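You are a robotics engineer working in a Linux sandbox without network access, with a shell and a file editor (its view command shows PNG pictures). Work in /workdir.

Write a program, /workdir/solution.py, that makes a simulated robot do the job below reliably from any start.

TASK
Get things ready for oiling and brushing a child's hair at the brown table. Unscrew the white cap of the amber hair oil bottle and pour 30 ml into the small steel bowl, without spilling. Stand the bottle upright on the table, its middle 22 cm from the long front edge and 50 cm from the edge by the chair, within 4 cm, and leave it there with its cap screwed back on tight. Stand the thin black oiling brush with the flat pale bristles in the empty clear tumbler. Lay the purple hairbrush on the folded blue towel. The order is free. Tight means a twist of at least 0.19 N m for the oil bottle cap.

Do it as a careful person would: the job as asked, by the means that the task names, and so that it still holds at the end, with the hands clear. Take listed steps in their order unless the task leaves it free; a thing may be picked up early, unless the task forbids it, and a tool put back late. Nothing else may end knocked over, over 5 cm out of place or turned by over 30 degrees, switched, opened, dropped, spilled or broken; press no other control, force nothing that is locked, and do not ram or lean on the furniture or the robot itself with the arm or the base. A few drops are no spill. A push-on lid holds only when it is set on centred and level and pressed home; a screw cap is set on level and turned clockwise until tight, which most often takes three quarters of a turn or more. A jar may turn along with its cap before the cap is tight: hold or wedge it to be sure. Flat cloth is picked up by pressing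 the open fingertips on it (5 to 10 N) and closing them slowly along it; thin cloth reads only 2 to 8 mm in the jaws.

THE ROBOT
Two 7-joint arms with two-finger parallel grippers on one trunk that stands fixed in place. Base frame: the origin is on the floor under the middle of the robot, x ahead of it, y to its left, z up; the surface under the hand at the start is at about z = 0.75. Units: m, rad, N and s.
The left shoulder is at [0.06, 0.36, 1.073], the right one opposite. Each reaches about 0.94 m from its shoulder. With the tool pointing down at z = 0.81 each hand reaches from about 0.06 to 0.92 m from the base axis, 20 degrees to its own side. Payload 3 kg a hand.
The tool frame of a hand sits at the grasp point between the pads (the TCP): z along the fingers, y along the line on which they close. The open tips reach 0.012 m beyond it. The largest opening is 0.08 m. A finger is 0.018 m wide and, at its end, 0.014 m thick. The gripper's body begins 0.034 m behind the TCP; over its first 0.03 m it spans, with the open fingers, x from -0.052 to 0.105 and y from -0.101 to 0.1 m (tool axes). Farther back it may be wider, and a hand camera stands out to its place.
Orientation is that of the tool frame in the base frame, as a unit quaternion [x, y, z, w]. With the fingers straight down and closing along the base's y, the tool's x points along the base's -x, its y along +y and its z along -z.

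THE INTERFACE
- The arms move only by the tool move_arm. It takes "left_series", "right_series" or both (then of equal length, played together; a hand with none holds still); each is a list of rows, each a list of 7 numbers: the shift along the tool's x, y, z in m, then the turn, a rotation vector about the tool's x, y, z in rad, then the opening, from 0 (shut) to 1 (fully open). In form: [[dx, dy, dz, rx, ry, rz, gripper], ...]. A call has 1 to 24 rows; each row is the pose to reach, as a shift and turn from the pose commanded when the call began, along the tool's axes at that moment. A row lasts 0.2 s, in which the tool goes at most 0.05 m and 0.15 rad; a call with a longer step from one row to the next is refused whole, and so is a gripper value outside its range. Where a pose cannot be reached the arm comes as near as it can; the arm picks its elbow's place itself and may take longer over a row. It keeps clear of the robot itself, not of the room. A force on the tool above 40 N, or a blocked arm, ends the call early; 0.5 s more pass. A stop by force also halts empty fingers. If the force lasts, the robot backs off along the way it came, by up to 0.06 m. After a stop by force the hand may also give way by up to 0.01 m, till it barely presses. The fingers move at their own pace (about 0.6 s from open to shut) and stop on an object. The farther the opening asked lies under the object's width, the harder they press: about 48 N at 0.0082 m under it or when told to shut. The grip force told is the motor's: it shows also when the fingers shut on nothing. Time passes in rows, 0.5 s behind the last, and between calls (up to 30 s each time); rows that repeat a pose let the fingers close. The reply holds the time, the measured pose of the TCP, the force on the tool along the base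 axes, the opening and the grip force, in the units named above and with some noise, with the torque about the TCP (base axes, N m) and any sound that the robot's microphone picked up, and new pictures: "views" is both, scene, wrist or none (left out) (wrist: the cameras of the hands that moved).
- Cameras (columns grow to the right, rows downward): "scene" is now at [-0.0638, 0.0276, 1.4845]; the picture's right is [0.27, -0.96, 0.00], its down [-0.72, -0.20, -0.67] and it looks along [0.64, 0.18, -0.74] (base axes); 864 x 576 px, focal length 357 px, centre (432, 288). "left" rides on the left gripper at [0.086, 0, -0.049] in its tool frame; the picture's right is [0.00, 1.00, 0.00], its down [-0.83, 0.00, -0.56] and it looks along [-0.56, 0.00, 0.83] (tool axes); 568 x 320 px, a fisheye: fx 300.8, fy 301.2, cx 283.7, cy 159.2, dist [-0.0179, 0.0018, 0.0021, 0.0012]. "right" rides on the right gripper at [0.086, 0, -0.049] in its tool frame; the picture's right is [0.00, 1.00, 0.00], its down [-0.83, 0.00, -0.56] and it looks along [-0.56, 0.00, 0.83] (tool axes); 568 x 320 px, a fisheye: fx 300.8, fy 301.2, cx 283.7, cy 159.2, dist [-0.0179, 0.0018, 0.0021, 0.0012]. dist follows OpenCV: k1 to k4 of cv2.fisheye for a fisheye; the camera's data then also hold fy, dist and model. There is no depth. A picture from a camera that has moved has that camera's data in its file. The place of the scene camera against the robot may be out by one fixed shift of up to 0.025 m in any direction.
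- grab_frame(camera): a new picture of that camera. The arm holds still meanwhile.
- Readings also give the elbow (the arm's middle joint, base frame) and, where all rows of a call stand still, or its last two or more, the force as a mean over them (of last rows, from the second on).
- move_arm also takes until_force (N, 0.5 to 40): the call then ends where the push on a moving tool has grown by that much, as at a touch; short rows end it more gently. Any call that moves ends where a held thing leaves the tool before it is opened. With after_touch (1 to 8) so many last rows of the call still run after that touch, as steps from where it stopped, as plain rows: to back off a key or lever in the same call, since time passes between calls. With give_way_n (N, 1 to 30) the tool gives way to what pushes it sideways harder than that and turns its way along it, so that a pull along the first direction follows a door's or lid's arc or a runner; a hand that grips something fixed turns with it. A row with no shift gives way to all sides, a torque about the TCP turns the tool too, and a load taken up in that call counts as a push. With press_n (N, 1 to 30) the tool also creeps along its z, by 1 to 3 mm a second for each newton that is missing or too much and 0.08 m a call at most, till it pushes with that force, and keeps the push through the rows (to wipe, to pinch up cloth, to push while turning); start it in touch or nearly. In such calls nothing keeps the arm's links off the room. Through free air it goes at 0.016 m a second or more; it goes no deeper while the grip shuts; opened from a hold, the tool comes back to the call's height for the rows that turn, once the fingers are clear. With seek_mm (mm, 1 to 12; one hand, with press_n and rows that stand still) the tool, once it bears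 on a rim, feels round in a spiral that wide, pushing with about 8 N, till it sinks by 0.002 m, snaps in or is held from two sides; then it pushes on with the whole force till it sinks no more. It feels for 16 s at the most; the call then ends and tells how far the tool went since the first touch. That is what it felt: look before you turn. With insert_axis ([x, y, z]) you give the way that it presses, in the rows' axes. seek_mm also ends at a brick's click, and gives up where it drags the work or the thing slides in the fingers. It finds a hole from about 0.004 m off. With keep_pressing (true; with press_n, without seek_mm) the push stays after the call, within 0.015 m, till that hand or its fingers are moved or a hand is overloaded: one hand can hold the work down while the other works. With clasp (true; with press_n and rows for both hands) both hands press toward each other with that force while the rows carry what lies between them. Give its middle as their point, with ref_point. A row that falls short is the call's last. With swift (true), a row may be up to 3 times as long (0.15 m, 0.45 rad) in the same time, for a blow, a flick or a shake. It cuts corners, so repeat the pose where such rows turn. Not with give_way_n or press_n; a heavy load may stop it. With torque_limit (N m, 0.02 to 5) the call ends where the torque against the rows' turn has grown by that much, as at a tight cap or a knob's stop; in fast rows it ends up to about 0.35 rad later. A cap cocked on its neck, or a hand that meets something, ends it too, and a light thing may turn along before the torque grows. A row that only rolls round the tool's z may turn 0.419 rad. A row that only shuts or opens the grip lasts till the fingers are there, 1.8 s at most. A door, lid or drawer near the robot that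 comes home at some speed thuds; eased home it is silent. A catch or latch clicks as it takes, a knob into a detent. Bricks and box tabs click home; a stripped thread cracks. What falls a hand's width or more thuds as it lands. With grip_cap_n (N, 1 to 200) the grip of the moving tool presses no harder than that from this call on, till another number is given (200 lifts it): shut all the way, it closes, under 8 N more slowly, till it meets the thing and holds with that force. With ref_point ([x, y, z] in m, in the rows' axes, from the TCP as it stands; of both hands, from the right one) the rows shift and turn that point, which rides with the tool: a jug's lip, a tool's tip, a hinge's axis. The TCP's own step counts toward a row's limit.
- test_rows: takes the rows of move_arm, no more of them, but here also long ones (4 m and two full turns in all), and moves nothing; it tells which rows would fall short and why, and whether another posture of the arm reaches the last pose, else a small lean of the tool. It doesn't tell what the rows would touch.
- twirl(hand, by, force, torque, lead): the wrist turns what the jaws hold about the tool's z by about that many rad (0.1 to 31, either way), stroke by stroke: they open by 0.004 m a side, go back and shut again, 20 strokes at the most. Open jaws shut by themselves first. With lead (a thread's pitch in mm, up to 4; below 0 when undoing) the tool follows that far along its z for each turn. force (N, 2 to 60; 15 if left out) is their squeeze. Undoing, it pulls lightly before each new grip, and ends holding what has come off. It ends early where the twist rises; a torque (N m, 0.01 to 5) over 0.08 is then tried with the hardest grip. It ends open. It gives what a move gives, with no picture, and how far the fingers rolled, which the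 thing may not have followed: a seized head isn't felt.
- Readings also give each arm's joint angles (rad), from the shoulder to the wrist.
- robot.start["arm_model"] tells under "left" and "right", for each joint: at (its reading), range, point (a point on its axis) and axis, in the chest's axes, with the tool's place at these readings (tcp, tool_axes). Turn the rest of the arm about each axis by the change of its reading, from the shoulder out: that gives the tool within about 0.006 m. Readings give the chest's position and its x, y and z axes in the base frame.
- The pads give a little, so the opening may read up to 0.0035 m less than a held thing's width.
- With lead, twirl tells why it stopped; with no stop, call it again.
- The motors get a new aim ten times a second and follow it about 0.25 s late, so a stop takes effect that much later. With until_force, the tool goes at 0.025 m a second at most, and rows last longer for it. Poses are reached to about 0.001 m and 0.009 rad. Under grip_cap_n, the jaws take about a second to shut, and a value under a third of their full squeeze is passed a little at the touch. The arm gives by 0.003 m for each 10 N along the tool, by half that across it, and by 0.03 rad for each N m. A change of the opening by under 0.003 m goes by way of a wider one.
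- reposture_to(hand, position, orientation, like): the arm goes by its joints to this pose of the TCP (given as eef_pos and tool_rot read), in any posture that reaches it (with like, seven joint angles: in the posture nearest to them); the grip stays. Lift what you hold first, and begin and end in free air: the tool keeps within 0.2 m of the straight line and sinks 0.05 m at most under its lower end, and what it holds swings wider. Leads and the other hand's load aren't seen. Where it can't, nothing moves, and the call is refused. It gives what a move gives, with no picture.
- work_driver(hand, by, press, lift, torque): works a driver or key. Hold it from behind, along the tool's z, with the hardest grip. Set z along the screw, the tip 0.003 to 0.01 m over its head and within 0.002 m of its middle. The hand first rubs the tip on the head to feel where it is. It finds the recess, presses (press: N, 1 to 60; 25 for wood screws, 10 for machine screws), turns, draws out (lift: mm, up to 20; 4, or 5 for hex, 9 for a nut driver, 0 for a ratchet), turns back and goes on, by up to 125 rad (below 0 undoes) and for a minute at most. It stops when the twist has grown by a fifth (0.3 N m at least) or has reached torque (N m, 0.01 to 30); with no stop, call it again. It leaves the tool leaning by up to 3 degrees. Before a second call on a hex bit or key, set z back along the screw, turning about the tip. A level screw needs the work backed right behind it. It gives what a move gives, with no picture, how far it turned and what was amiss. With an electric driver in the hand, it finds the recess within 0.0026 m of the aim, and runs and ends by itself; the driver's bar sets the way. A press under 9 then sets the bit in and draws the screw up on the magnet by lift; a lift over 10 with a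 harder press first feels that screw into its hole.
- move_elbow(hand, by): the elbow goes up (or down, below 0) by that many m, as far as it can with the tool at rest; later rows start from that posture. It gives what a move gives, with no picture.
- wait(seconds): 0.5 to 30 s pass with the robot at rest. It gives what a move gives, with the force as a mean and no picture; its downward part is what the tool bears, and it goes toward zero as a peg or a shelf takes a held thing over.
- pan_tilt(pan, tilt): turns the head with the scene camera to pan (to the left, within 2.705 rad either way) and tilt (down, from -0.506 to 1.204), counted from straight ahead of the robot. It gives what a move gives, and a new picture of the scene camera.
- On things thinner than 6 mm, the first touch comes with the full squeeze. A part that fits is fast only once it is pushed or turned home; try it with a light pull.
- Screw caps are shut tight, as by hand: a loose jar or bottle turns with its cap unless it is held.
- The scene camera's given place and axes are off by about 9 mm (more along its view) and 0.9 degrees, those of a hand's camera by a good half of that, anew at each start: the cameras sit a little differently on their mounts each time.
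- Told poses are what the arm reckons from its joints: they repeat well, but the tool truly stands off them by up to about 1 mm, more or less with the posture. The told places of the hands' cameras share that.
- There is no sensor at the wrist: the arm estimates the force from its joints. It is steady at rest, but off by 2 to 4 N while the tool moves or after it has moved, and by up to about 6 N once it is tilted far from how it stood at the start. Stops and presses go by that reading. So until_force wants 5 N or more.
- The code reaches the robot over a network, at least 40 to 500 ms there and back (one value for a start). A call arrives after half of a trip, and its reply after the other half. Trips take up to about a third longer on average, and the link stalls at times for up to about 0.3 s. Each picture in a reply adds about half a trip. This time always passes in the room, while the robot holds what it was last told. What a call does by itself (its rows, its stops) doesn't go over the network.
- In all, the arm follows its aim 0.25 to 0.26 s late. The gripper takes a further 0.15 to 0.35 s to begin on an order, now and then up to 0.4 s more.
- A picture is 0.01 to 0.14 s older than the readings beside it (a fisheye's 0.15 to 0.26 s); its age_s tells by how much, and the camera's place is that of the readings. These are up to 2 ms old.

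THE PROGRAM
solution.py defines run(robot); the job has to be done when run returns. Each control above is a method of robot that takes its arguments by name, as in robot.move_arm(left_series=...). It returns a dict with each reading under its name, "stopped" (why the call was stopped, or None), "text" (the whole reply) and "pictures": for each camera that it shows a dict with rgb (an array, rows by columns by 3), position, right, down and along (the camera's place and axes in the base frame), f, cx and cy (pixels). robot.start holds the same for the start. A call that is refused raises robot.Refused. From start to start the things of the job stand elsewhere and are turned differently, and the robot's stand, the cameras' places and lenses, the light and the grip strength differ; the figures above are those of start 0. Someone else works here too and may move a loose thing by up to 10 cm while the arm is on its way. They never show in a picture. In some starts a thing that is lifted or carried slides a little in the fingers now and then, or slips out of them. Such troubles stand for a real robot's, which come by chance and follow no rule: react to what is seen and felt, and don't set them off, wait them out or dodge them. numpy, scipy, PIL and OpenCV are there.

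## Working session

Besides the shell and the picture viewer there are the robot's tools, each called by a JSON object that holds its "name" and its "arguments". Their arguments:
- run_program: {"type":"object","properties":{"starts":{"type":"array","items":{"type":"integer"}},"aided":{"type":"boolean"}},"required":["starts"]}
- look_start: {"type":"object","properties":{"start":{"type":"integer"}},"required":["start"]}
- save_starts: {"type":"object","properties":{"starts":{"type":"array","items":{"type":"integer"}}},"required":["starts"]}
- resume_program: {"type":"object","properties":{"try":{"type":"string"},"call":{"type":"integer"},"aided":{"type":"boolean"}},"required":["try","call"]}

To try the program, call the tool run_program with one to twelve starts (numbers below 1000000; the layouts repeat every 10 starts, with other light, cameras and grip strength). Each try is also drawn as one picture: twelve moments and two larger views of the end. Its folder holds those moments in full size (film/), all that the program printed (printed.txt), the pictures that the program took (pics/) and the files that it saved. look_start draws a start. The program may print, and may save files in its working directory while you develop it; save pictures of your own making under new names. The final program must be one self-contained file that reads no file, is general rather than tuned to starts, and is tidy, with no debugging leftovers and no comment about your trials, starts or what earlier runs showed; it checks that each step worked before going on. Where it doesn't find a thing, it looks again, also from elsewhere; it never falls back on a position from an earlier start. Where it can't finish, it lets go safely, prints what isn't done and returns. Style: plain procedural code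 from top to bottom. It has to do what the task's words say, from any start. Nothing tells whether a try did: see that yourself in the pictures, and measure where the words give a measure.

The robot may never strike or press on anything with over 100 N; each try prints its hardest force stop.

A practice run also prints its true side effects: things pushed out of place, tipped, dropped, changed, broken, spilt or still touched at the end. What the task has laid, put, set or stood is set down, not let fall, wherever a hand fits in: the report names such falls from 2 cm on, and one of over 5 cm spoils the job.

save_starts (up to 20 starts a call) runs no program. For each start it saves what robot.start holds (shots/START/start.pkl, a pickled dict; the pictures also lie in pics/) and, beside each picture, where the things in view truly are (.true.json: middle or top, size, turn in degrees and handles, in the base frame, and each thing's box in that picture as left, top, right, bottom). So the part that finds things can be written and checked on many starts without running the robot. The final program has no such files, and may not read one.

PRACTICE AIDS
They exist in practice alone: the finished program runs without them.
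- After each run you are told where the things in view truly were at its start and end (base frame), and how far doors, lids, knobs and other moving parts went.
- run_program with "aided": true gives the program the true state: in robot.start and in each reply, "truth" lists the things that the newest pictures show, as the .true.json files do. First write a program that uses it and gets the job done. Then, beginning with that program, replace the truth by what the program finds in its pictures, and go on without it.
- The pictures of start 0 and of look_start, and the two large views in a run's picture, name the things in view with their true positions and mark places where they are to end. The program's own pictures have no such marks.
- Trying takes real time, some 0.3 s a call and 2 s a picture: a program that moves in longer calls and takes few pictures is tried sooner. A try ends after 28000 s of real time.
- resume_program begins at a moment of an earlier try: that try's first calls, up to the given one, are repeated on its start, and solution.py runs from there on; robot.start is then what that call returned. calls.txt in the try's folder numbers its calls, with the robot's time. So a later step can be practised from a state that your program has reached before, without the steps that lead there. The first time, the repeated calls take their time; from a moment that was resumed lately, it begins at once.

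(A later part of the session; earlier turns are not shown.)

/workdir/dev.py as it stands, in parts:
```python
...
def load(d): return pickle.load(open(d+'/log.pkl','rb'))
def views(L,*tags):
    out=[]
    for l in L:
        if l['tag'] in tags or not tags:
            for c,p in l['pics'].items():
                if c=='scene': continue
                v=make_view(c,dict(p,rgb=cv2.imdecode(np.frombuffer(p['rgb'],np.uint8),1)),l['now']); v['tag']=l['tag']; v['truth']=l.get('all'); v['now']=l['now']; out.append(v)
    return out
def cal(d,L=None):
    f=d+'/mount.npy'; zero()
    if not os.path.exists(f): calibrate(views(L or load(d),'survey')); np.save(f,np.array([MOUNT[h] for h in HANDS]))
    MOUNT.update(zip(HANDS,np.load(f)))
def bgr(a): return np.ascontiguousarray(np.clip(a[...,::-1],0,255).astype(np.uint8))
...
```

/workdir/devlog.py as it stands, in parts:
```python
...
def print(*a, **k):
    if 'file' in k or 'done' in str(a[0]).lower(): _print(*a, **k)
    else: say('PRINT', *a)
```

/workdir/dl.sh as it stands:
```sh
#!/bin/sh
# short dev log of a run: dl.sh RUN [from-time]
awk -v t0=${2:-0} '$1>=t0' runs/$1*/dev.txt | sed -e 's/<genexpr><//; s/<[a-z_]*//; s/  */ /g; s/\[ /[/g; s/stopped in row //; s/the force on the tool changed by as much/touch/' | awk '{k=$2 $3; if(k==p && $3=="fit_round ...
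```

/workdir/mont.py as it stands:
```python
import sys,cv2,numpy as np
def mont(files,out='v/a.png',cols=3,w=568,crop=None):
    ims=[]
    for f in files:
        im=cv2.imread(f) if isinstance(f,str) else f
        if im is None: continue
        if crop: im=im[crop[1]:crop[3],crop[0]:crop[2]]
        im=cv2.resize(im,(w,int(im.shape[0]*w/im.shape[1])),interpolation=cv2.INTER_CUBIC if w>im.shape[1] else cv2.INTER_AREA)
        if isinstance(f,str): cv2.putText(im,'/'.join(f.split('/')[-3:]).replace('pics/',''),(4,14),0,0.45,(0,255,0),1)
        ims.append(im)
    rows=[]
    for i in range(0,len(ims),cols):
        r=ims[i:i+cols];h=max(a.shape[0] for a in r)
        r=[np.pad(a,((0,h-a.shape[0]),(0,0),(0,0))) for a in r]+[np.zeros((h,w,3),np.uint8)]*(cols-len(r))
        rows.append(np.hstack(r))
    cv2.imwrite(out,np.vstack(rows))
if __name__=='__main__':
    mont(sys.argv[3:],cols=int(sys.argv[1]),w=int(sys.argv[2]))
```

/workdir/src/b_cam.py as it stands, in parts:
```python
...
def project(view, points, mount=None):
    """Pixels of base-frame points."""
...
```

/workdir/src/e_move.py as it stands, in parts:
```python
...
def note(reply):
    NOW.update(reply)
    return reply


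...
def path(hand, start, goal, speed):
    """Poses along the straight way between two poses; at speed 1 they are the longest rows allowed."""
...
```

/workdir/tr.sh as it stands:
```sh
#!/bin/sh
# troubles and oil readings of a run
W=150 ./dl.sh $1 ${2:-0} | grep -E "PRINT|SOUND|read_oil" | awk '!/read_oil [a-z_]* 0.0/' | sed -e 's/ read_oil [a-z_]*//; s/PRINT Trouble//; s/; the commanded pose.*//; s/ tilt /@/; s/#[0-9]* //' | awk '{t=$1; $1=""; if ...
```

View /workdir/v/a.png

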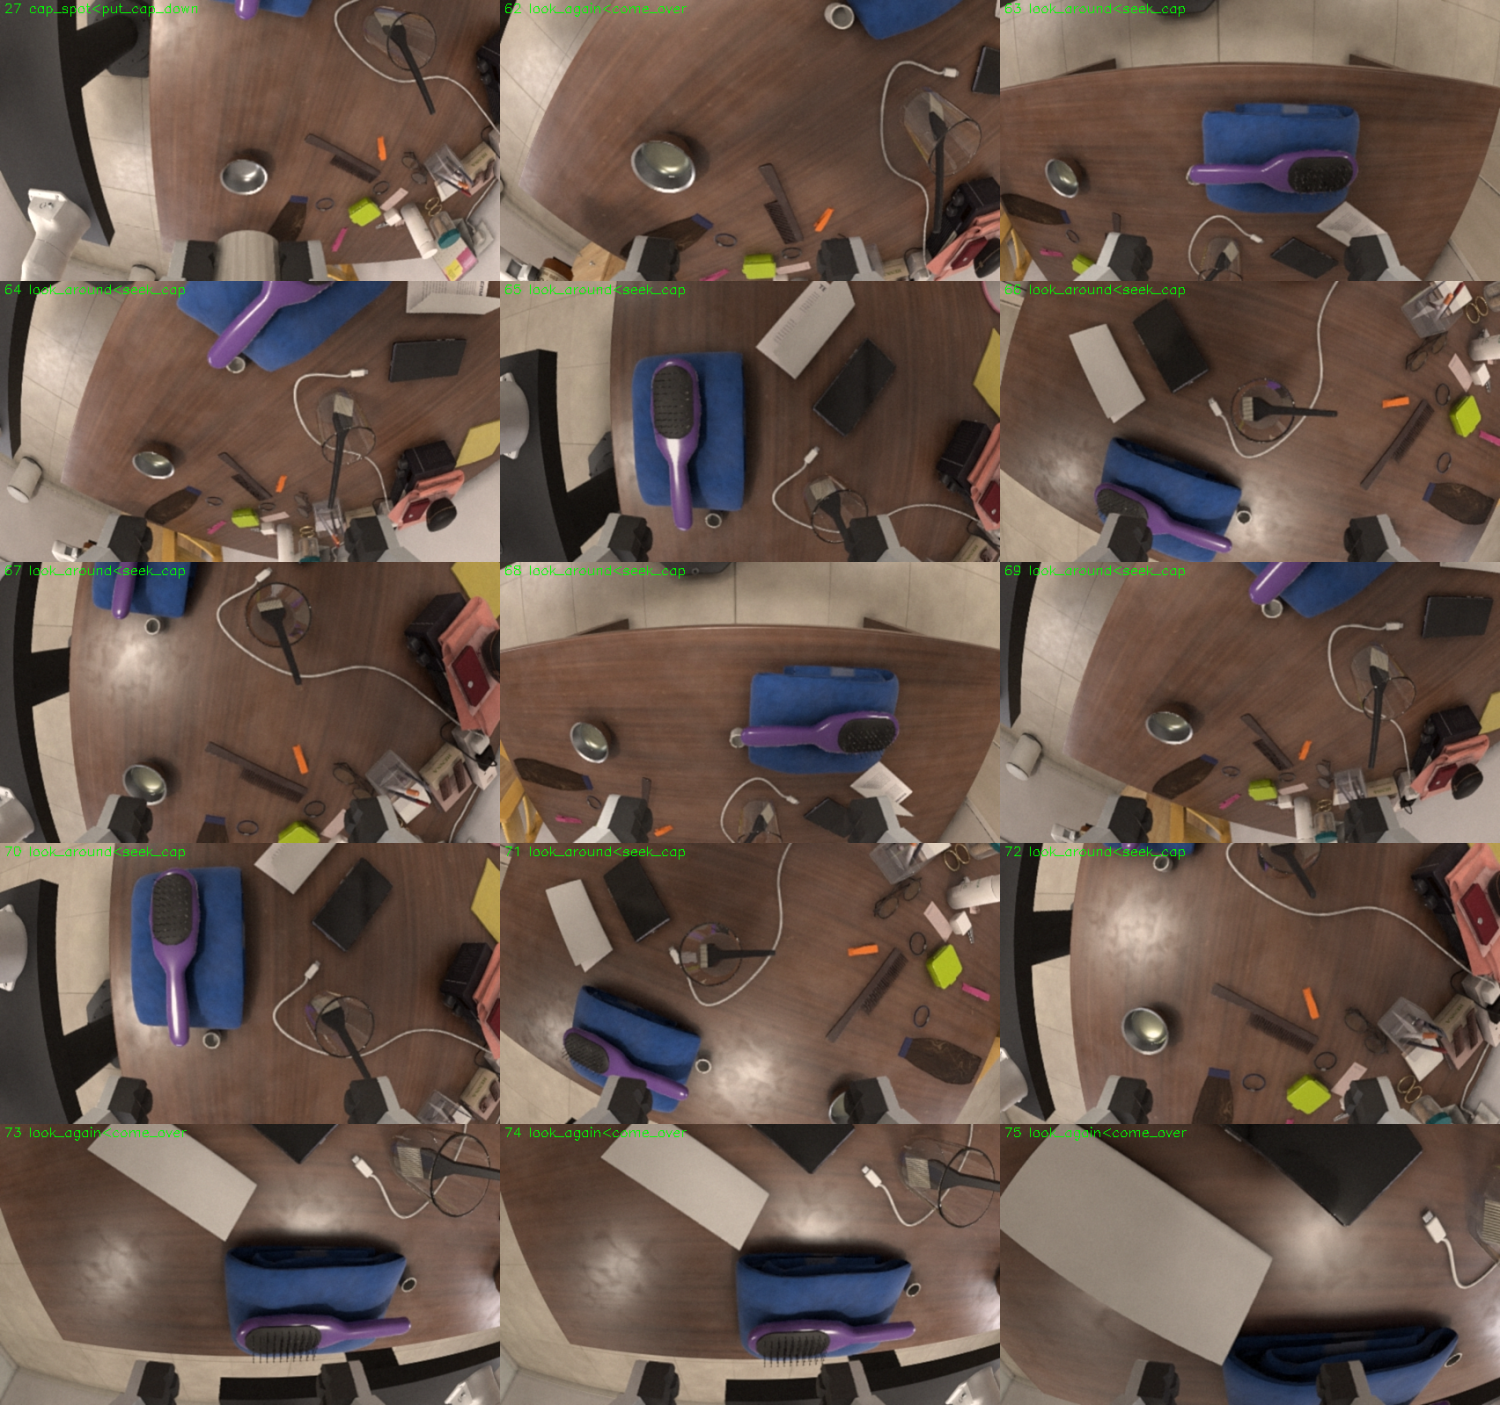

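```bash
cd /workdir; cat src/d_fit.py
```

```text
# ---------------------------------------------------------------- fitting round things closely

# Profiles (height along the axis, radius) and the colour map that each part shows up in.
SHOULDER = 'amber', [(0.078, 0.0213), (0.094, 0.0213), (0.099, 0.0203), (0.102, 0.018), (0.105, 0.0125)]
MOUTH = 'hollow', [(0.1215, 0), (0.1215, 0.0081), (0.122, 0.0081), (0.122, 0)]
CAP = 'pale', [(0.108, 0), (0.108, 0.012), (0.129, 0.012), (0.13, 0.011), (0.13, 0)]
BOWL_WALL = np.array([(0.002, 0.008), (0.002, 0.02), (0.006, 0.026), (0.012, 0.029), (0.02, 0.0325), (0.03, 0.037)])


def outline(profile, eye):
    """Points of a turned part on its outline as seen from eye, and their outward directions."""
    corners = np.array(profile, float)
    line = np.concatenate([np.linspace(a, b, int(np.linalg.norm(b - a) / 0.003) + 1, endpoint=False)
                           for a, b in zip(corners, corners[1:])] + [corners[-1:]])
    middle, step = (line[1:] + line[:-1]) / 2, np.diff(line, axis=0)
    step /= np.linalg.norm(step, axis=1, keepdims=True)
    spokes = ring(1.0, 72)
    points = lifted(middle[:, 1, None, None] * spokes, middle[:, :1])
    normals = lifted(step[:, 0, None, None] * spokes, -step[:, 1:])
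    facing = ((eye - points) * normals).sum(-1)
    found = []
    for axis, other in ((0, lifted(line[1:, 1, None, None] * spokes, line[1:, :1])), (1, None)):
        beyond = np.roll(facing, -1, axis)
        share = (np.abs(facing) / (np.abs(facing) + np.abs(beyond) + 1e-12))[..., None]
        flips = facing * beyond < 0
        if axis == 0:
            flips[-1] = False
        else:
            other = points + share * (np.roll(points, -1, 1) - points)
        found.append((other[flips], (normals + share * (np.roll(normals, -1, axis) - normals))[flips]))
    points, ways = (np.concatenate(part) for part in zip(*found))
    return points, ways / np.linalg.norm(ways, axis=1, keepdims=True)


def find_edges(view, kind, points, ways, reach):
    """Where the picture has the edges that are expected at these points: pixels, normals, found."""
    pixels = project(view, points)
    normals = (project(view, points + 0.0005 * ways) - pixels) / 0.0005
    scale = np.linalg.norm(normals, axis=1)
    normals /= scale[:, None]
    span = np.maximum(scale * reach, 2.0)
    steps = np.arange(-2 * int(span.max()) - 6, 2 * int(span.max()) + 7) / 2
    lines = pixels[:, None] + steps[:, None] * normals[:, None]
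    beside = normals[:, None, ::-1] * (1, -1)
    colour = sum(sample(view['rgb'], lines + k * beside) for k in (-1, 0, 1)) / 3
    shows = sample(view[kind], lines)
    strength = (np.linalg.norm(colour[:, 6:-4] - colour[:, 4:-6], axis=-1)
                + np.linalg.norm(colour[:, 7:-3] - colour[:, 3:-7], axis=-1))
    drop = shows[:, :-10] - shows[:, 10:]
    rating = np.sqrt(strength) * np.clip(drop, 0, 0.5) * (np.abs(steps[5:-5]) <= span[:, None])
    rows, best = np.arange(len(points)), np.clip(rating.argmax(1), 1, rating.shape[1] - 2)
    offset = steps[5 + best] + np.clip(peak_offset([strength[rows, best + k] for k in (-1, 0, 1)]), -1, 1) / 2
    found = (drop[rows, best] > 0.25) & (strength[rows, best] > 6)
    return pixels + offset[:, None] * normals, normals, found


def fit_round(views, parts, base, axes, freedom, reaches=(0.006, 0.003, 0.0015, 0.001)):
    """Moves a round thing until its outline lies on the edges in the pictures.

    Its axis is the z of axes, through base.  Freedom tells how far it may be off, in shifts along
    and turns (rad) about these axes.  Gives the new base and axes and the share of the outline found.
    """
    def moved(x):
        turn = axes @ Rot.from_rotvec(x[3:] * freedom[3:]).as_matrix()
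        return base + axes @ (x[:3] * freedom[:3]) + (axes - turn) @ middle, turn

    def gaps(x):
        at, turn = moved(x)
        return np.concatenate([((project(view, at + points @ turn.T) - edges) * normals).sum(1)
                               for view, points, edges, normals in marks])

    freedom, x = np.array(freedom, float), np.zeros(6)
    middle = np.mean([corner[0] for _, profile in parts for corner in profile]) * UP
    for reach in reaches:
        at, turn = moved(x)
        marks, expected = [], 1
        for view in views:
            for kind, profile in parts:
                points, ways = outline(profile, (camera_pose(view)[0] - at) @ turn)
                shown = in_picture(view, project(view, at + points @ turn.T))
                if shown.any():
                    points, ways = points[shown], ways[shown]
                    edges, normals, found = find_edges(view, kind, at + points @ turn.T, ways @ turn.T, reach)
                    marks.append((view, points[found], edges[found], normals[found]))
                    expected += len(points)
        if sum(len(mark[1]) for mark in marks) < 12:
            return base, axes, 0.0
        slack = 0.6 + reach / 0.002
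        x = least_squares(lambda x: np.r_[softened(gaps(x) / slack) * slack / 2, x], x).x
    return *moved(x), (np.abs(gaps(x)) < 1.5).sum() / expected


def arc(view, centre, middle, half):
    """Level directions on an arc round a centre; its middle is counted from the side far from the camera."""
    away = centre[:2] - camera_pose(view)[0][:2]
    return turned((1, 0), np.degrees(np.arctan2(away[1], away[0])) + middle + np.linspace(-half, half, 51))


def fit_bowl(view, centre):
    """The bowl's middle, from the bright line of its near rim; None if that is not close by."""
    spokes = arc(view, centre, 180, 85)
    for half, cell in ((0.008, 0.0005), (0.001, 0.0001)):
        places = grid(centre, half, cell).reshape(-1, 1, 2)
        rim, outside = (sample(view['light'], project(view, lifted(places + radius * spokes, 0.7875)))
                        for radius in (0.041, 0.043))
        score = np.clip(rim - outside, -0.3, 0.3).mean(1)
        centre = places[score.argmax(), 0]
    return centre if score.max() > 0.1 else None


def oil_in_bowl(view, centre):
    """The oil in the bowl in ml, from how far up the far wall its tint reaches."""
    seen_at = BOWL_WALL @ (0.8, 1)
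    steps = np.arange(seen_at[0], seen_at[-1], 0.0002)
    height, radius = (np.interp(steps, seen_at, column) for column in BOWL_WALL.T)
    wall = lifted(centre + radius[:, None, None] * arc(view, centre, 0, 80), TABLE + height[:, None])
    tint = sample(view['oil'], project(view, wall)).mean(1)
    drop = np.convolve(tint, np.r_[-np.ones(15), 0, np.ones(15)] / 15, 'valid')
    volume = np.cumsum(np.pi * radius ** 2 * np.gradient(height)) * 1e6
    return volume[drop.argmax() + 15] if drop.max() > 0.018 else 0.0


def cap_edges(view, centre, axes):
    """The edges that a loose cap with these axes shows in a view: their offsets and their normals."""
    eye = (camera_pose(view)[0] - centre) @ axes
    points, ways = outline([(-0.011, 0), *((z, 0.012) for z in np.linspace(-0.011, 0.011, 30)), (0.011, 0)], eye)
    spokes = lifted(ring(1.0, 48), 0)
    points = np.r_[points, 0.012 * spokes + np.sign(eye[2]) * 0.011 * UP] @ axes.T
    pixels = project(view, centre + points)
    normals = project(view, centre + points + 0.0005 * np.r_[ways, spokes] @ axes.T) - pixels
    return points, normals / np.linalg.norm(normals, axis=1, keepdims=True)


def fit_loose_cap(views, near):
    """The loose cap's middle; whether it is 'upright', 'upturned' or 'lying'; and its axis's heading if it lies."""
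    spots = grid(near, 0.007, 0.001).reshape(-1, 1, 2)
    places = np.concatenate([lifted(spots, z) for z in (0.7595, 0.761, 0.7625)])
    logs = [np.log(cv2.GaussianBlur(view['rgb'], (0, 0), 0.8) + 10) for view in views]
    fits = []
    for heading in (None, *range(0, 180, 10)):
        axes = np.eye(3) if heading is None else np.c_[UP, np.cross(toward(heading), UP), toward(heading)]
        score = 0
        for view, picture in zip(views, logs):
            points, normals = cap_edges(view, places.mean((0, 1)), axes)
            pixels = project(view, places + points)
            step = sample(picture, pixels + 1.5 * normals) - sample(picture, pixels - 1.5 * normals)
            score = score + ramp(np.linalg.norm(step, axis=-1), 0.1, 0.3).mean(1) / len(views)
        fits.append((score.max(), places[score.argmax(), 0], heading))
    score, centre, heading = max(fits, key=lambda fit: fit[0])
    if score < 0.45:
        raise Trouble('the cap is not to be made out')
    rim, inside = (np.mean([sample(view['light'], project(view, lifted(centre[:2] + ring(radius), 0.772)))
                            for view in views]) for radius in (0.0108, 0.005))
    return centre, 'lying' if heading is not None else 'upturned' if rim - inside > 0.2 else 'upright', heading
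```

```bash
cd /workdir; cat src/g_brush.py; for s in 16 10 11; do ./tr.sh 025_start$s | tr '|' '\n' | grep -v '@' ; ./tr.sh 025_start$s | tr '|' '\n' | grep '@' | tail -4 | tr '\n' ' '; echo; done; sed -n '/^.*27[0-9]\./,/^.*29[0-9]\./p' runs/025_start19/calls.txt | cut -c1-140 | head -20
```

```text
# ---------------------------------------------------------------- the brushes

HAIRBRUSH_PITCH = 80        # the hand leans so that its camera stays above the towel


def grasp_pose(name, along, turn, height):
    """The pose for gripping a lying thing from above, so far along it from its middle."""
    heading = PLACES[name][2]
    place = lifted(PLACES[name], height + lift_of(name, along)) + toward(heading, along)
    return place, tool(heading + turn, HAIRBRUSH_PITCH if name == 'hairbrush' else 90)


def grasp_options(name, grasps, height, opening):
    options = []
    for cost, hand, along, turn in grasps:
        place, axes = grasp_pose(name, along, turn, height)
        gap = min(clearance(place, axes, opening, name),
                  clearance(*grasp_pose(name, along / 3, turn, height + 0.09), opening, name))
        if gap > 0.005:
            options.append((cost - 100 * gap, hand, [(lifted(place, CRUISE), axes), (place, axes)], (hand, along, turn)))
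    return options


def pick_up(robot, name, grasps, height, opening, widths, forces):
    """Picks a lying thing up with the best of the grasps (cost, hand, along, turn); gives all but its cost."""
    for _ in range(4):
        hand, along, turn = choose(robot, grasp_options(name, grasps, height, opening), 'the ' + name)
        GRIP[hand] = opening
        travel(robot, hand, *grasp_pose(name, along, turn, height + 0.17))
        if look_again(robot, hand, name):
            go(robot, hand, *grasp_pose(name, along / 3, turn, height + 0.09))
            if look_again(robot, hand, name):
                break
        park(robot, hand)
    else:
        raise Trouble(f'the {name} does not stay in its place')
    go(robot, hand, *grasp_pose(name, along, turn, height + 0.09))
    go(robot, hand, *grasp_pose(name, along, turn, height + 0.05))
    place, axes = grasp_pose(name, along, turn, height)
    propped = lift_of(name) > 0
    if lower(robot, hand, place, axes, place[2] + (0.03 if propped else 0.005)):
        go(robot, hand, pose(hand)[0] + (0.006 if propped else 0.001) * UP)
    HELD[hand] = name, pose(hand)
    for force in forces:
        gap = set_grip(robot, hand, 0, force)
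    if not widths[0] < gap < widths[1]:
        set_grip(robot, hand, opening)
        raise Trouble(f'the {name} is not properly between the fingers')
    rise(robot, hand, place[2] + 0.04, speed=0.3)
    rise(robot, hand, 0.94, speed=0.6)
    if not holding(hand):
        raise Trouble(f'the {name} has slipped out')
    del PLACES[name]
    return hand, along, turn


def on_towel(along, turn, height):
    """The pose in which the held hairbrush lies lengthwise over the middle of the towel."""
    heading = PLACES['towel'][2] + turn
    return lifted(PLACES['towel'], height) + toward(heading, along), tool(heading, HAIRBRUSH_PITCH)


def hairbrush_is_laid():
    ends = PLACES['hairbrush'][:2] + turned([(-0.06, 0), (0.07, 0)], PLACES['hairbrush'][2])
    return over_towel(ends, 0.015).all()


def carry_hairbrush(robot):
    """Takes the hairbrush from where it lies to the middle of the towel."""
    hands = HANDS if PLACES['towel'][1] < 0.22 else ['left']
    grasps = [(abs(along + 0.05) * 20 + abs(turn - 180) / 250 + (hand == 'right') * 2, hand, along, turn)
              for hand in hands for along in (-0.035, -0.05, -0.065, -0.08, -0.095) for turn in (180, 0)]
    hand, along, flip = pick_up(robot, 'hairbrush', grasps, 0.7655, 0.6, (0.016, 0.036), [200])
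    along *= np.cos(np.radians(flip))
    options = [(wrist_strain(hand, *on_towel(along, turn, 0.81)), hand,
                [on_towel(along, turn, 0.94), on_towel(along, turn, 0.81)], turn) for turn in (0, 180)]
    turn = choose(robot, options, 'the towel')
    travel(robot, hand, *on_towel(along, turn, 0.87), 0.94, speed=0.7)
    if towel_misfit(look(robot, hand)[0]) > 0.002:
        raise Trouble('the towel is no longer where it was')
    if not lower(robot, hand, *on_towel(along, turn, 0.8), 0.845):
        raise Trouble('the hairbrush has not met the towel')
    set_grip(robot, hand, 0.6)
    rise(robot, hand, 0.92, speed=0.7)
    go(robot, hand, *on_towel(0.02, turn, 1.04))
    PLACES['hairbrush'] = PLACES['towel'] + (0, 0, turn + flip)
    look_again(robot, hand, 'towel')
    look_again(robot, hand, 'hairbrush')
    park(robot, hand)


def lay_hairbrush(robot):
    need('hairbrush', 'towel')
    if not hairbrush_is_laid():
        carry_hairbrush(robot)
    if not hairbrush_is_laid():
        raise Trouble('the hairbrush does not lie on the towel')
    DONE.update(('hairbrush', 'towel'))


def watch_tumbler(robot, hand):
    """Holds a camera over the tumbler, off to its own side, and finds the tumbler with it."""
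    options = []
    for cost, turn in enumerate((60, 80, 40, 100, 20)):
        heading = bearing(hand, PLACES['tumbler']) - SIDE[hand] * turn
        spot = lifted(PLACES['tumbler'], 1.05) - toward(heading, 0.18), tool(heading, 42)
        options.append((cost, hand, [spot], spot))
    travel(robot, hand, *choose(robot, options, 'look into the tumbler'), 1.05)
    look_again(robot, hand, 'tumbler')


def in_tumbler(tip, heading, height):
    """The pose that holds the oiling brush nearly upright in the tumbler, its tip at this height."""
    axes = tool(heading, 20)
    return lifted(PLACES['tumbler'], height) - toward(heading, 0.008) - axes @ tip, axes


def pick_oiling_brush(robot, hands):
    grasps = [(abs(along + 0.06) * 50 + abs(turn - 180) / 5 + (hand == 'left') * 8, hand, along, turn)
              for hand in hands for along in (-0.06, -0.05, -0.07) for turn in range(150, 211, 10)]
    return pick_up(robot, 'oiling brush', grasps, 0.7625, 0.4, (0.004, 0.02), [7, 20])


def shift_oiling_brush(robot):
    """Lays the oiling brush on a bare spot between the arms, pointing ahead, where either hand can take it."""
    travel(robot, 'left', np.array([0.48, 0.08, 1.06]), tool(100), 1.06)
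    spot = bare_spot(look(robot, 'left'), (0.43, -0.06), 0.12, 0.13)
    park(robot, 'left')
    hand, along, _ = pick_oiling_brush(robot, HANDS)
    travel(robot, hand, lifted(spot, 0.8), tool(180), speed=0.6)
    lower(robot, hand, lifted(spot, 0.761), None, 0.78)
    set_grip(robot, hand, 0.4)
    PLACES['oiling brush'] = np.r_[spot - (along, 0), 0]
    park(robot, hand)


def carry_oiling_brush(robot):
    """Takes the oiling brush from where it lies into the tumbler, while the other hand watches."""
    hands = [hand for hand in HANDS if np.hypot(*from_shoulder(hand, PLACES['tumbler'])) < 0.865]
    try:
        hand, along, _ = pick_oiling_brush(robot, hands)
    except NoWay:
        shift_oiling_brush(robot)
        hand, along, _ = pick_oiling_brush(robot, hands)
    tip = np.array([along - 0.0845, 0, 0.008])
    rise(robot, hand, 1.04, speed=0.6)
    go(robot, hand, np.array([0.5, 0.33 * SIDE[hand], 1.04]), tool(-110 * SIDE[hand], 80), speed=0.7)
    for _ in range(4):
        watch_tumbler(robot, OTHER[hand])
        VIEWS['empty tumbler'] = VIEWS['tumbler']
        options = []
        for cost, turn in enumerate((60, 75, 45, 90, 30, 105)):
            heading = bearing(hand, PLACES['tumbler']) - SIDE[hand] * turn
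            poses = [in_tumbler(tip, heading, height) for height in (0.92, 0.76)]
            gap = clearance(*poses[1], 0.5, 'tumbler')
            if gap > 0.005:
                options.append((cost - 200 * gap, hand, poses, heading))
        heading = choose(robot, options, 'the tumbler')
        go(robot, hand, *in_tumbler(tip, heading, 0.92), speed=0.7)
        go(robot, hand, *in_tumbler(tip, heading, 0.87), speed=0.5)
        if look_again(robot, OTHER[hand], 'tumbler'):
            go(robot, hand, *in_tumbler(tip, heading, 0.865), speed=0.5)
            go(robot, hand, *in_tumbler(tip, heading, 0.81), touch=6)
            if match(look(robot, OTHER[hand]), 'tumbler', PLACES['tumbler'], 0.003)[1] > 0.45:
                break
        rise(robot, hand, 1.06, speed=0.5)
    else:
        raise Trouble('the tumbler does not stay in its place')
    lower(robot, hand, *in_tumbler(tip, heading, 0.758), in_tumbler(tip, heading, 0.785)[0][2])
    set_grip(robot, hand, 0.5)
    place, axes = pose(hand)
    go(robot, hand, place - 0.05 * axes[:, 2], speed=0.4)
    park(robot, hand)


def stand_oiling_brush(robot):
    need('tumbler')
    if 'oiling brush' in PLACES or 'empty tumbler' not in VIEWS:
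        need('oiling brush')
        carry_oiling_brush(robot)
    empty = VIEWS['empty tumbler']
    travel(robot, empty['hand'], empty['tcp'], empty['tool'], 1.05)
    stayed = look_again(robot, empty['hand'], 'tumbler')
    park(robot, empty['hand'])
    if not stayed or darkened(empty, VIEWS['tumbler']) < 0.04:
        raise Trouble('the oiling brush does not stand in the tumbler')
    PLACES['standing brush'] = PLACES['tumbler']
    DONE.update(('oiling brush', 'tumbler'))


  26.5@92.9    26.5@94.1    28.8@94.0    34.5@70.3  

 28.9 : there is no clear way to the hairbrush 
 120.0 : 6 (right hand): the held thing left the tool 
  27.8@93.6    26.5@94.7    28.8@94.3    36.0@69.9  

 72.1 : the towel is no longer where it was 
  27.8@92.6    27.8@93.6    29.7@93.7    35.5@70.3  
120 271.4 s move_arm
121 273.9 s move_arm
122 276.4 s move_arm
123 277.3 s move_arm
124 278.4 s move_arm
125 278.6 s test_rows
126 282.6 s move_arm
127 285.1 s move_arm
128 286.3 s move_arm
129 291.2 s move_arm
```

```bash
cd /workdir; ls runs/025_start19/film; sed -n 120,140p runs/025_start19/calls.txt; python3 - <<'E'
from dev import *
L=load('runs/025_start19')
for i in (26,27,28,29,30,40,61,62,63):
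    l=L[i]; t=l['all'].get('oil bottle cap'); print(i,l['now']['clock'],l['now']['left_opening'],t and {k:t[k] for k in t if k not in('box','name')})
E
```

```text
00_0s.png
01_25s.png
02_72s.png
03_99s.png
04_129s.png
05_165s.png
06_220s.png
07_294s.png
08_366s.png
09_454s.png
10_596s.png
11_716s.png
120 271.4 s move_arm
121 273.9 s move_arm
122 276.4 s move_arm
123 277.3 s move_arm
124 278.4 s move_arm
125 278.6 s test_rows
126 282.6 s move_arm
127 285.1 s move_arm
128 286.3 s move_arm
129 291.2 s move_arm
130 292.7 s move_arm
131 294.2 s move_arm
132 294.4 s test_rows
133 296.1 s move_arm
134 299.1 s move_arm
135 299.3 s test_rows
136 303.6 s move_arm
137 303.8 s test_rows
138 305.4 s move_arm
139 306.3 s move_arm
140 308.8 s move_arm
26 225.2 0.0561 {'centre': [0.49, -0.021, 1.035], 'size': [0.025, 0.024, 0.022], 'yaw': -156.0, 'tilt': 0, 'foot_top_z': [1.024, 1.046]}
27 277.3 0.0239 {'centre': [0.499, 0.159, 1.089], 'size': [0.025, 0.024, 0.022], 'yaw': 25.0, 'tilt': 1, 'foot_top_z': [1.078, 1.1]}
28 306.3 0.048 {'centre': [0.524, 0.195, 0.761], 'size': [0.025, 0.024, 0.022], 'yaw': -82.0, 'tilt': 180, 'foot_top_z': [0.75, 0.771]}
29 311.4 0.048 {'centre': [0.524, 0.195, 0.761], 'size': [0.025, 0.024, 0.022], 'yaw': -82.0, 'tilt': 180, 'foot_top_z': [0.75, 0.771]}
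30 313.9 0.048 {'centre': [0.524, 0.195, 0.761], 'size': [0.025, 0.024, 0.022], 'yaw': -82.0, 'tilt': 180, 'foot_top_z': [0.75, 0.771]}
40 328.3 0.048 {'centre': [0.524, 0.195, 0.761], 'size': [0.025, 0.024, 0.022], 'yaw': -82.0, 'tilt': 180, 'foot_top_z': [0.75, 0.771]}
61 357.2 0.048 {'centre': [0.524, 0.195, 0.761], 'size': [0.025, 0.024, 0.022], 'yaw': -82.0, 'tilt': 180, 'foot_top_z': [0.75, 0.771]}
62 373.8 0.0558 {'centre': [0.524, 0.195, 0.761], 'size': [0.025, 0.024, 0.022], 'yaw': -82.0, 'tilt': 180, 'foot_top_z': [0.75, 0.771]}
63 385.9 0.08 {'centre': [0.524, 0.195, 0.761], 'size': [0.025, 0.024, 0.022], 'yaw': -82.0, 'tilt': 180, 'foot_top_z': [0.75, 0.771]}
```

```bash
cd /workdir; python3 - <<'E'
import cv2, numpy as np
a=cv2.imread('runs/025_start19/film/07_294s.png'); b=cv2.imread('runs/025_start19/film/06_220s.png'); print(a.shape)
cv2.imwrite('v/a.png',np.hstack([b,a]))
E
grep -n "left the tool\|slip\|thud" -i runs/025_start19/printed.txt runs/025_start19/dev.txt | head; for r in runs/0[12]*; do grep -H "left the tool" $r/dev.txt 2>/dev/null | grep STOP | cut -c1-190; done
```

```text
(400, 640, 3)
runs/010_start0/dev.txt: 441.9 STOP experiment stopped in row 10 (left hand): the held thing left the tool; the comma [] [0.3836, 0.0077, 1.0475] [0.4319, -0.3245, 0.908]
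runs/014_start1/dev.txt:  62.5 STOP pick_up<lay_hairbrush stopped in row 6 (left hand): the held thing left the tool; the comman [] [0.3642, -0.0357, 0.9199] [0.4494, -0.4193, 1.1006]
runs/014_start1/dev.txt: 863.7 STOP pick_bottle<serve_oil stopped in row 2 (left hand): the held thing left the tool; the comman [] [0.5249, 0.0154, 0.9114] [0.4493, -0.4196, 1.0997]
runs/014_start1/dev.txt:1089.9 STOP stand_bottle<free_left stopped in row 3 (left hand): the held thing left the tool; the comman [] [0.5202, 0.0141, 1.0152] [0.4504, -0.4202, 1.0996]
runs/015_start1/dev.txt: 327.9 STOP put_cap_down<open_and_pour stopped in row 8 (left hand): the held thing left the tool; the comman [] [0.4991, 0.1392, 1.0886] [0.488, -0.0142, 0.9468]
runs/015_start1/dev.txt:2367.5 STOP pick_bottle<serve_oil stopped in row 3 (left hand): the held thing left the tool; the comman [] [0.5226, 0.0142, 0.9308] [0.4498, -0.4196, 1.0999]
runs/020_start7/dev.txt: 181.9 STOP pick_bottle<serve_oil stopped in row 6 (left hand): the held thing left the tool; the comman [] [0.5109, -0.0072, 1.0384] [0.4506, -0.4196, 1.0999]
runs/020_start8/dev.txt: 102.4 STOP pick_up<carry_oiling_brush stopped in row 6 (right hand): the held thing left the tool; the comma [] [0.4497, 0.4201, 1.1] [0.4753, -0.3818, 0.9403]
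runs/024_start8/dev.txt: 358.0 STOP left_aside<right_bottle stopped in row 1 (left hand): the held thing left the tool; the comman [] [0.5293, 0.0575, 0.9999] [0.3469, -0.3581, 0.9469]
runs/024_start9/dev.txt:  76.0 STOP pick_up<carry_hairbrush stopped in row 1 (left hand): the held thing left the tool; the comman [] [0.3815, -0.0123, 0.8054] [0.4498, -0.4197, 1.1]
runs/025_start10/dev.txt: 120.0 STOP pick_up<pick_oiling_brush stopped in row 6 (right hand): the held thing left the tool; the comma [] [0.4498, 0.4201, 1.1001] [0.5687, -0.185, 0.9395]
```

View /workdir/v/a.png

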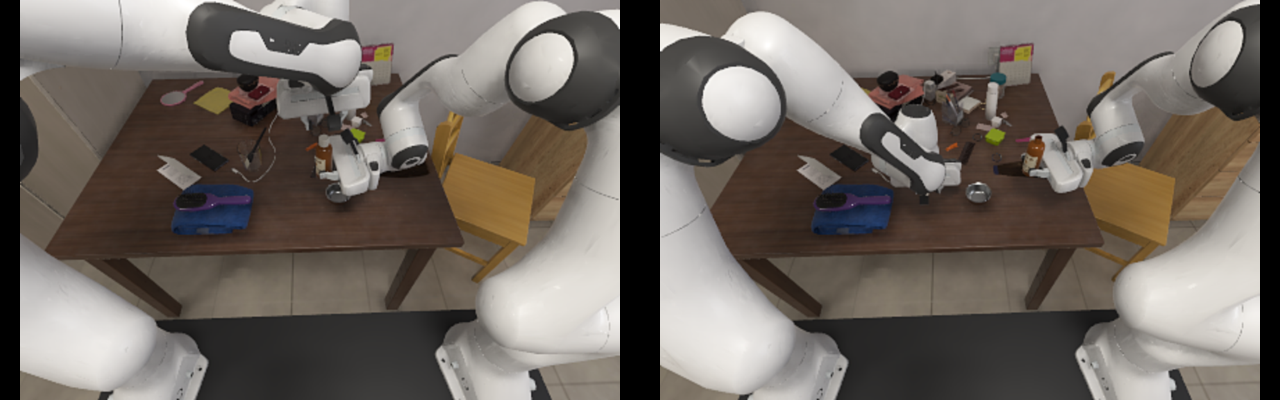

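```bash
cd /workdir
python3 - <<'E'
import json,glob,numpy as np
for s in range(10):
    T={}
    for f in glob.glob(f'shots/{s}/pics/*.true.json'):
        d=json.load(open(f))
        d=d if isinstance(d,list) else d.get('things',d)
        for t in d: T[t['name']]=t
    if s==0: print(list(T)); print(T['steel oil bowl'])
    print(s,' | '.join('%s %s %s'%(n[:6],np.round(T[n].get('centre',T[n].get('top'))[:2],2),T[n].get('yaw')) for n in ('steel oil bowl','folded hand towel','tumbler','hair oil bottle') if n in T))
E
grep -n "369\.\|370\.\|36[0-9]\." runs/025_start19/calls.txt | head
```

```text
['hair oil bottle', 'steel oil bowl', 'table front strip', 'oiling brush', 'tumbler', 'hairbrush', 'folded hand towel', 'oil bottle cap', 'charging plug', 'hair piece', 'folded notice', 'hair band', 'phone']
{'name': 'steel oil bowl', 'centre': [0.397, -0.187, 0.769], 'size': [0.084, 0.082, 0.038], 'yaw': -57.0, 'tilt': 0, 'foot_top_z': [0.75, 0.788], 'box': [-15, -58, 47, 18]}
0 steel  [ 0.4  -0.19] -57.0 | folded [0.45 0.39] 86.0 | tumble [0.68 0.05] -132.0 | hair o [0.52 0.02] -152.0
1 steel  [ 0.5  -0.32] 163.0 | folded [0.4 0.3] 103.0 | tumble [0.71 0.12] 169.0 | hair o [ 0.51 -0.01] -91.0
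2 steel  [ 0.37 -0.23] 168.0 | folded [0.39 0.34] 88.0 | tumble [0.75 0.03] -13.0 | hair o [0.48 0.  ] 0.0
3 steel  [ 0.55 -0.13] 165.0 | folded [0.48 0.18] -2.0 | tumble [0.78 0.08] -133.0 | hair o [0.58 0.04] 103.0
4 steel  [ 0.51 -0.09] -77.0 | folded [0.44 0.33] -90.0 | tumble [0.8 0.1] -66.0 | hair o [0.51 0.04] 70.0
5 steel  [ 0.49 -0.14] -21.0 | folded [0.41 0.23] 92.0 | tumble [0.73 0.07] -62.0 | hair o [ 0.48 -0.01] 81.0
6 steel  [ 0.51 -0.21] -78.0 | folded [0.46 0.31] -108.0 | tumble [0.81 0.18] -58.0 | hair o [0.49 0.09] 151.0
7 steel  [ 0.36 -0.25] -2.0 | folded [0.39 0.3 ] 3.0 | tumble [0.67 0.1 ] -100.0 | hair o [ 0.51 -0.01] -112.0
8 steel  [ 0.33 -0.27] 73.0 | folded [0.4  0.28] 66.0 | tumble [0.72 0.16] 5.0 | hair o [ 0.54 -0.01] -4.0
9 steel  [ 0.53 -0.07] -90.0 | folded [0.49 0.33] -90.0 | tumble [0.7  0.23] 17.0 | hair o [0.58 0.13] -36.0
213:213 361.4 s move_arm
214:214 365.9 s move_arm
215:215 368.4 s move_arm
216:216 369.9 s move_arm
217:217 370.1 s test_rows
```

```bash
cd /workdir; python3 - <<'E'
from dev import *
import os
for d in sorted(glob.glob('runs/0[12]*')):
    if not os.path.exists(d+'/log.pkl'): continue
    try: L=load(d)
    except Exception as e: continue
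    idx=[i for i,l in enumerate(L) if 'cap' in l['tag'] or 'come_over' in l['tag']]
    seek=[i for i,l in enumerate(L) if 'seek_cap' in l['tag'] and 'look_around' in l['tag']]
    if seek: 
        t=L[seek[0]+4]['all'].get('oil bottle cap'); print(d,seek,t and (t['centre'],t['tilt']))
E
cat > t60.py <<'E'
from dev import *
d='runs/025_start19'; L=load(d); cal(d,L)
ims=[]
V=views(L[63:73])
for v in V:
    p=project(v,np.array([0.524,0.195,0.77])).astype(int)
    def crop(a):
        a=cv2.copyMakeBorder(a,40,40,40,40,cv2.BORDER_CONSTANT)
        return cv2.resize(a[p[1]+10:p[1]+70,p[0]+10:p[0]+70],None,fx=2.5,fy=2.5,interpolation=cv2.INTER_NEAREST)
    g=lambda m: cv2.cvtColor((m*255).astype(np.uint8),cv2.COLOR_GRAY2BGR)
    ims.append(np.vstack([crop(bgr(v['rgb'])),crop(g(v['bristly'])),crop(g(v['white'])),crop(g(v['grey']))]))
cv2.imwrite('v/a.png',np.hstack(ims))
E
python3 t60.py
```

```text
runs/024_start8 [77, 78, 79, 80, 81] ([0.573, -0.132, 0.763], 90)
runs/024_start9 [105, 106, 107, 108, 109, 114, 115, 116, 117, 118, 127, 128, 129, 130, 131, 136, 137, 138, 139, 140, 202, 203, 204, 205, 206, 211, 212, 213, 214, 215, 224, 225, 226, 227, 228, 233, 234, 235, 236, 237] ([0.509, 0.091, 0.761], 0)
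runs/025_start19 [63, 64, 65, 66, 67, 68, 69, 70, 71, 72, 76, 77, 78, 79, 80, 82, 83, 84, 85, 86, 87, 88, 89, 90, 91] ([0.524, 0.195, 0.761], 180)
numpy/_core/fromnumeric.py:3860: RuntimeWarning: Mean of empty slice.
  return _methods._mean(a, axis=axis, dtype=dtype,
numpy/_core/_methods.py:144: RuntimeWarning: invalid value encountered in scalar divide
  ret = ret.dtype.type(ret / rcount)
Traceback (most recent call last):
  File "/workdir/t60.py", line 2, in <module>
    d='runs/025_start19'; L=load(d); cal(d,L)
                                     ~~~^^^^^
  File "/workdir/dev.py", line 19, in cal
    if not os.path.exists(f): calibrate(views(L or load(d),'survey')); np.save(f,np.array([MOUNT[h] for h in HANDS]))
                              ~~~~~~~~~^^^^^^^^^^^^^^^^^^^^^^^^^^^^^^
  File "/workdir/src/b_cam.py", line 197, in calibrate
    corners = {hand: see_finger_corners(own[hand]) for hand in HANDS}
                     ~~~~~~~~~~~~~~~~~~^^^^^^^^^^^
  File "/workdir/src/b_cam.py", line 156, in see_finger_corners
    for side, guess in zip((1, -1), project(views[0], finger_corners(views[0]))):
                                            ~~~~~^^^
IndexError: list index out of range
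```

View /workdir/v/a.png

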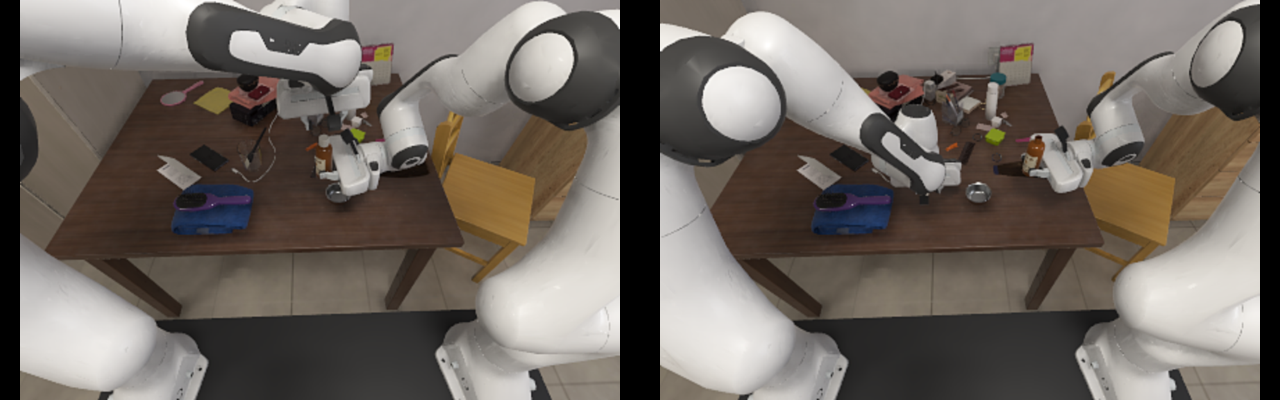

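```bash
cd /workdir; sed -i "s/calibrate(views(L or load(d),'survey'))/calibrate(views((L or load(d))[:10]))/" dev.py; python3 t60.py
```

```text
(no output)
```

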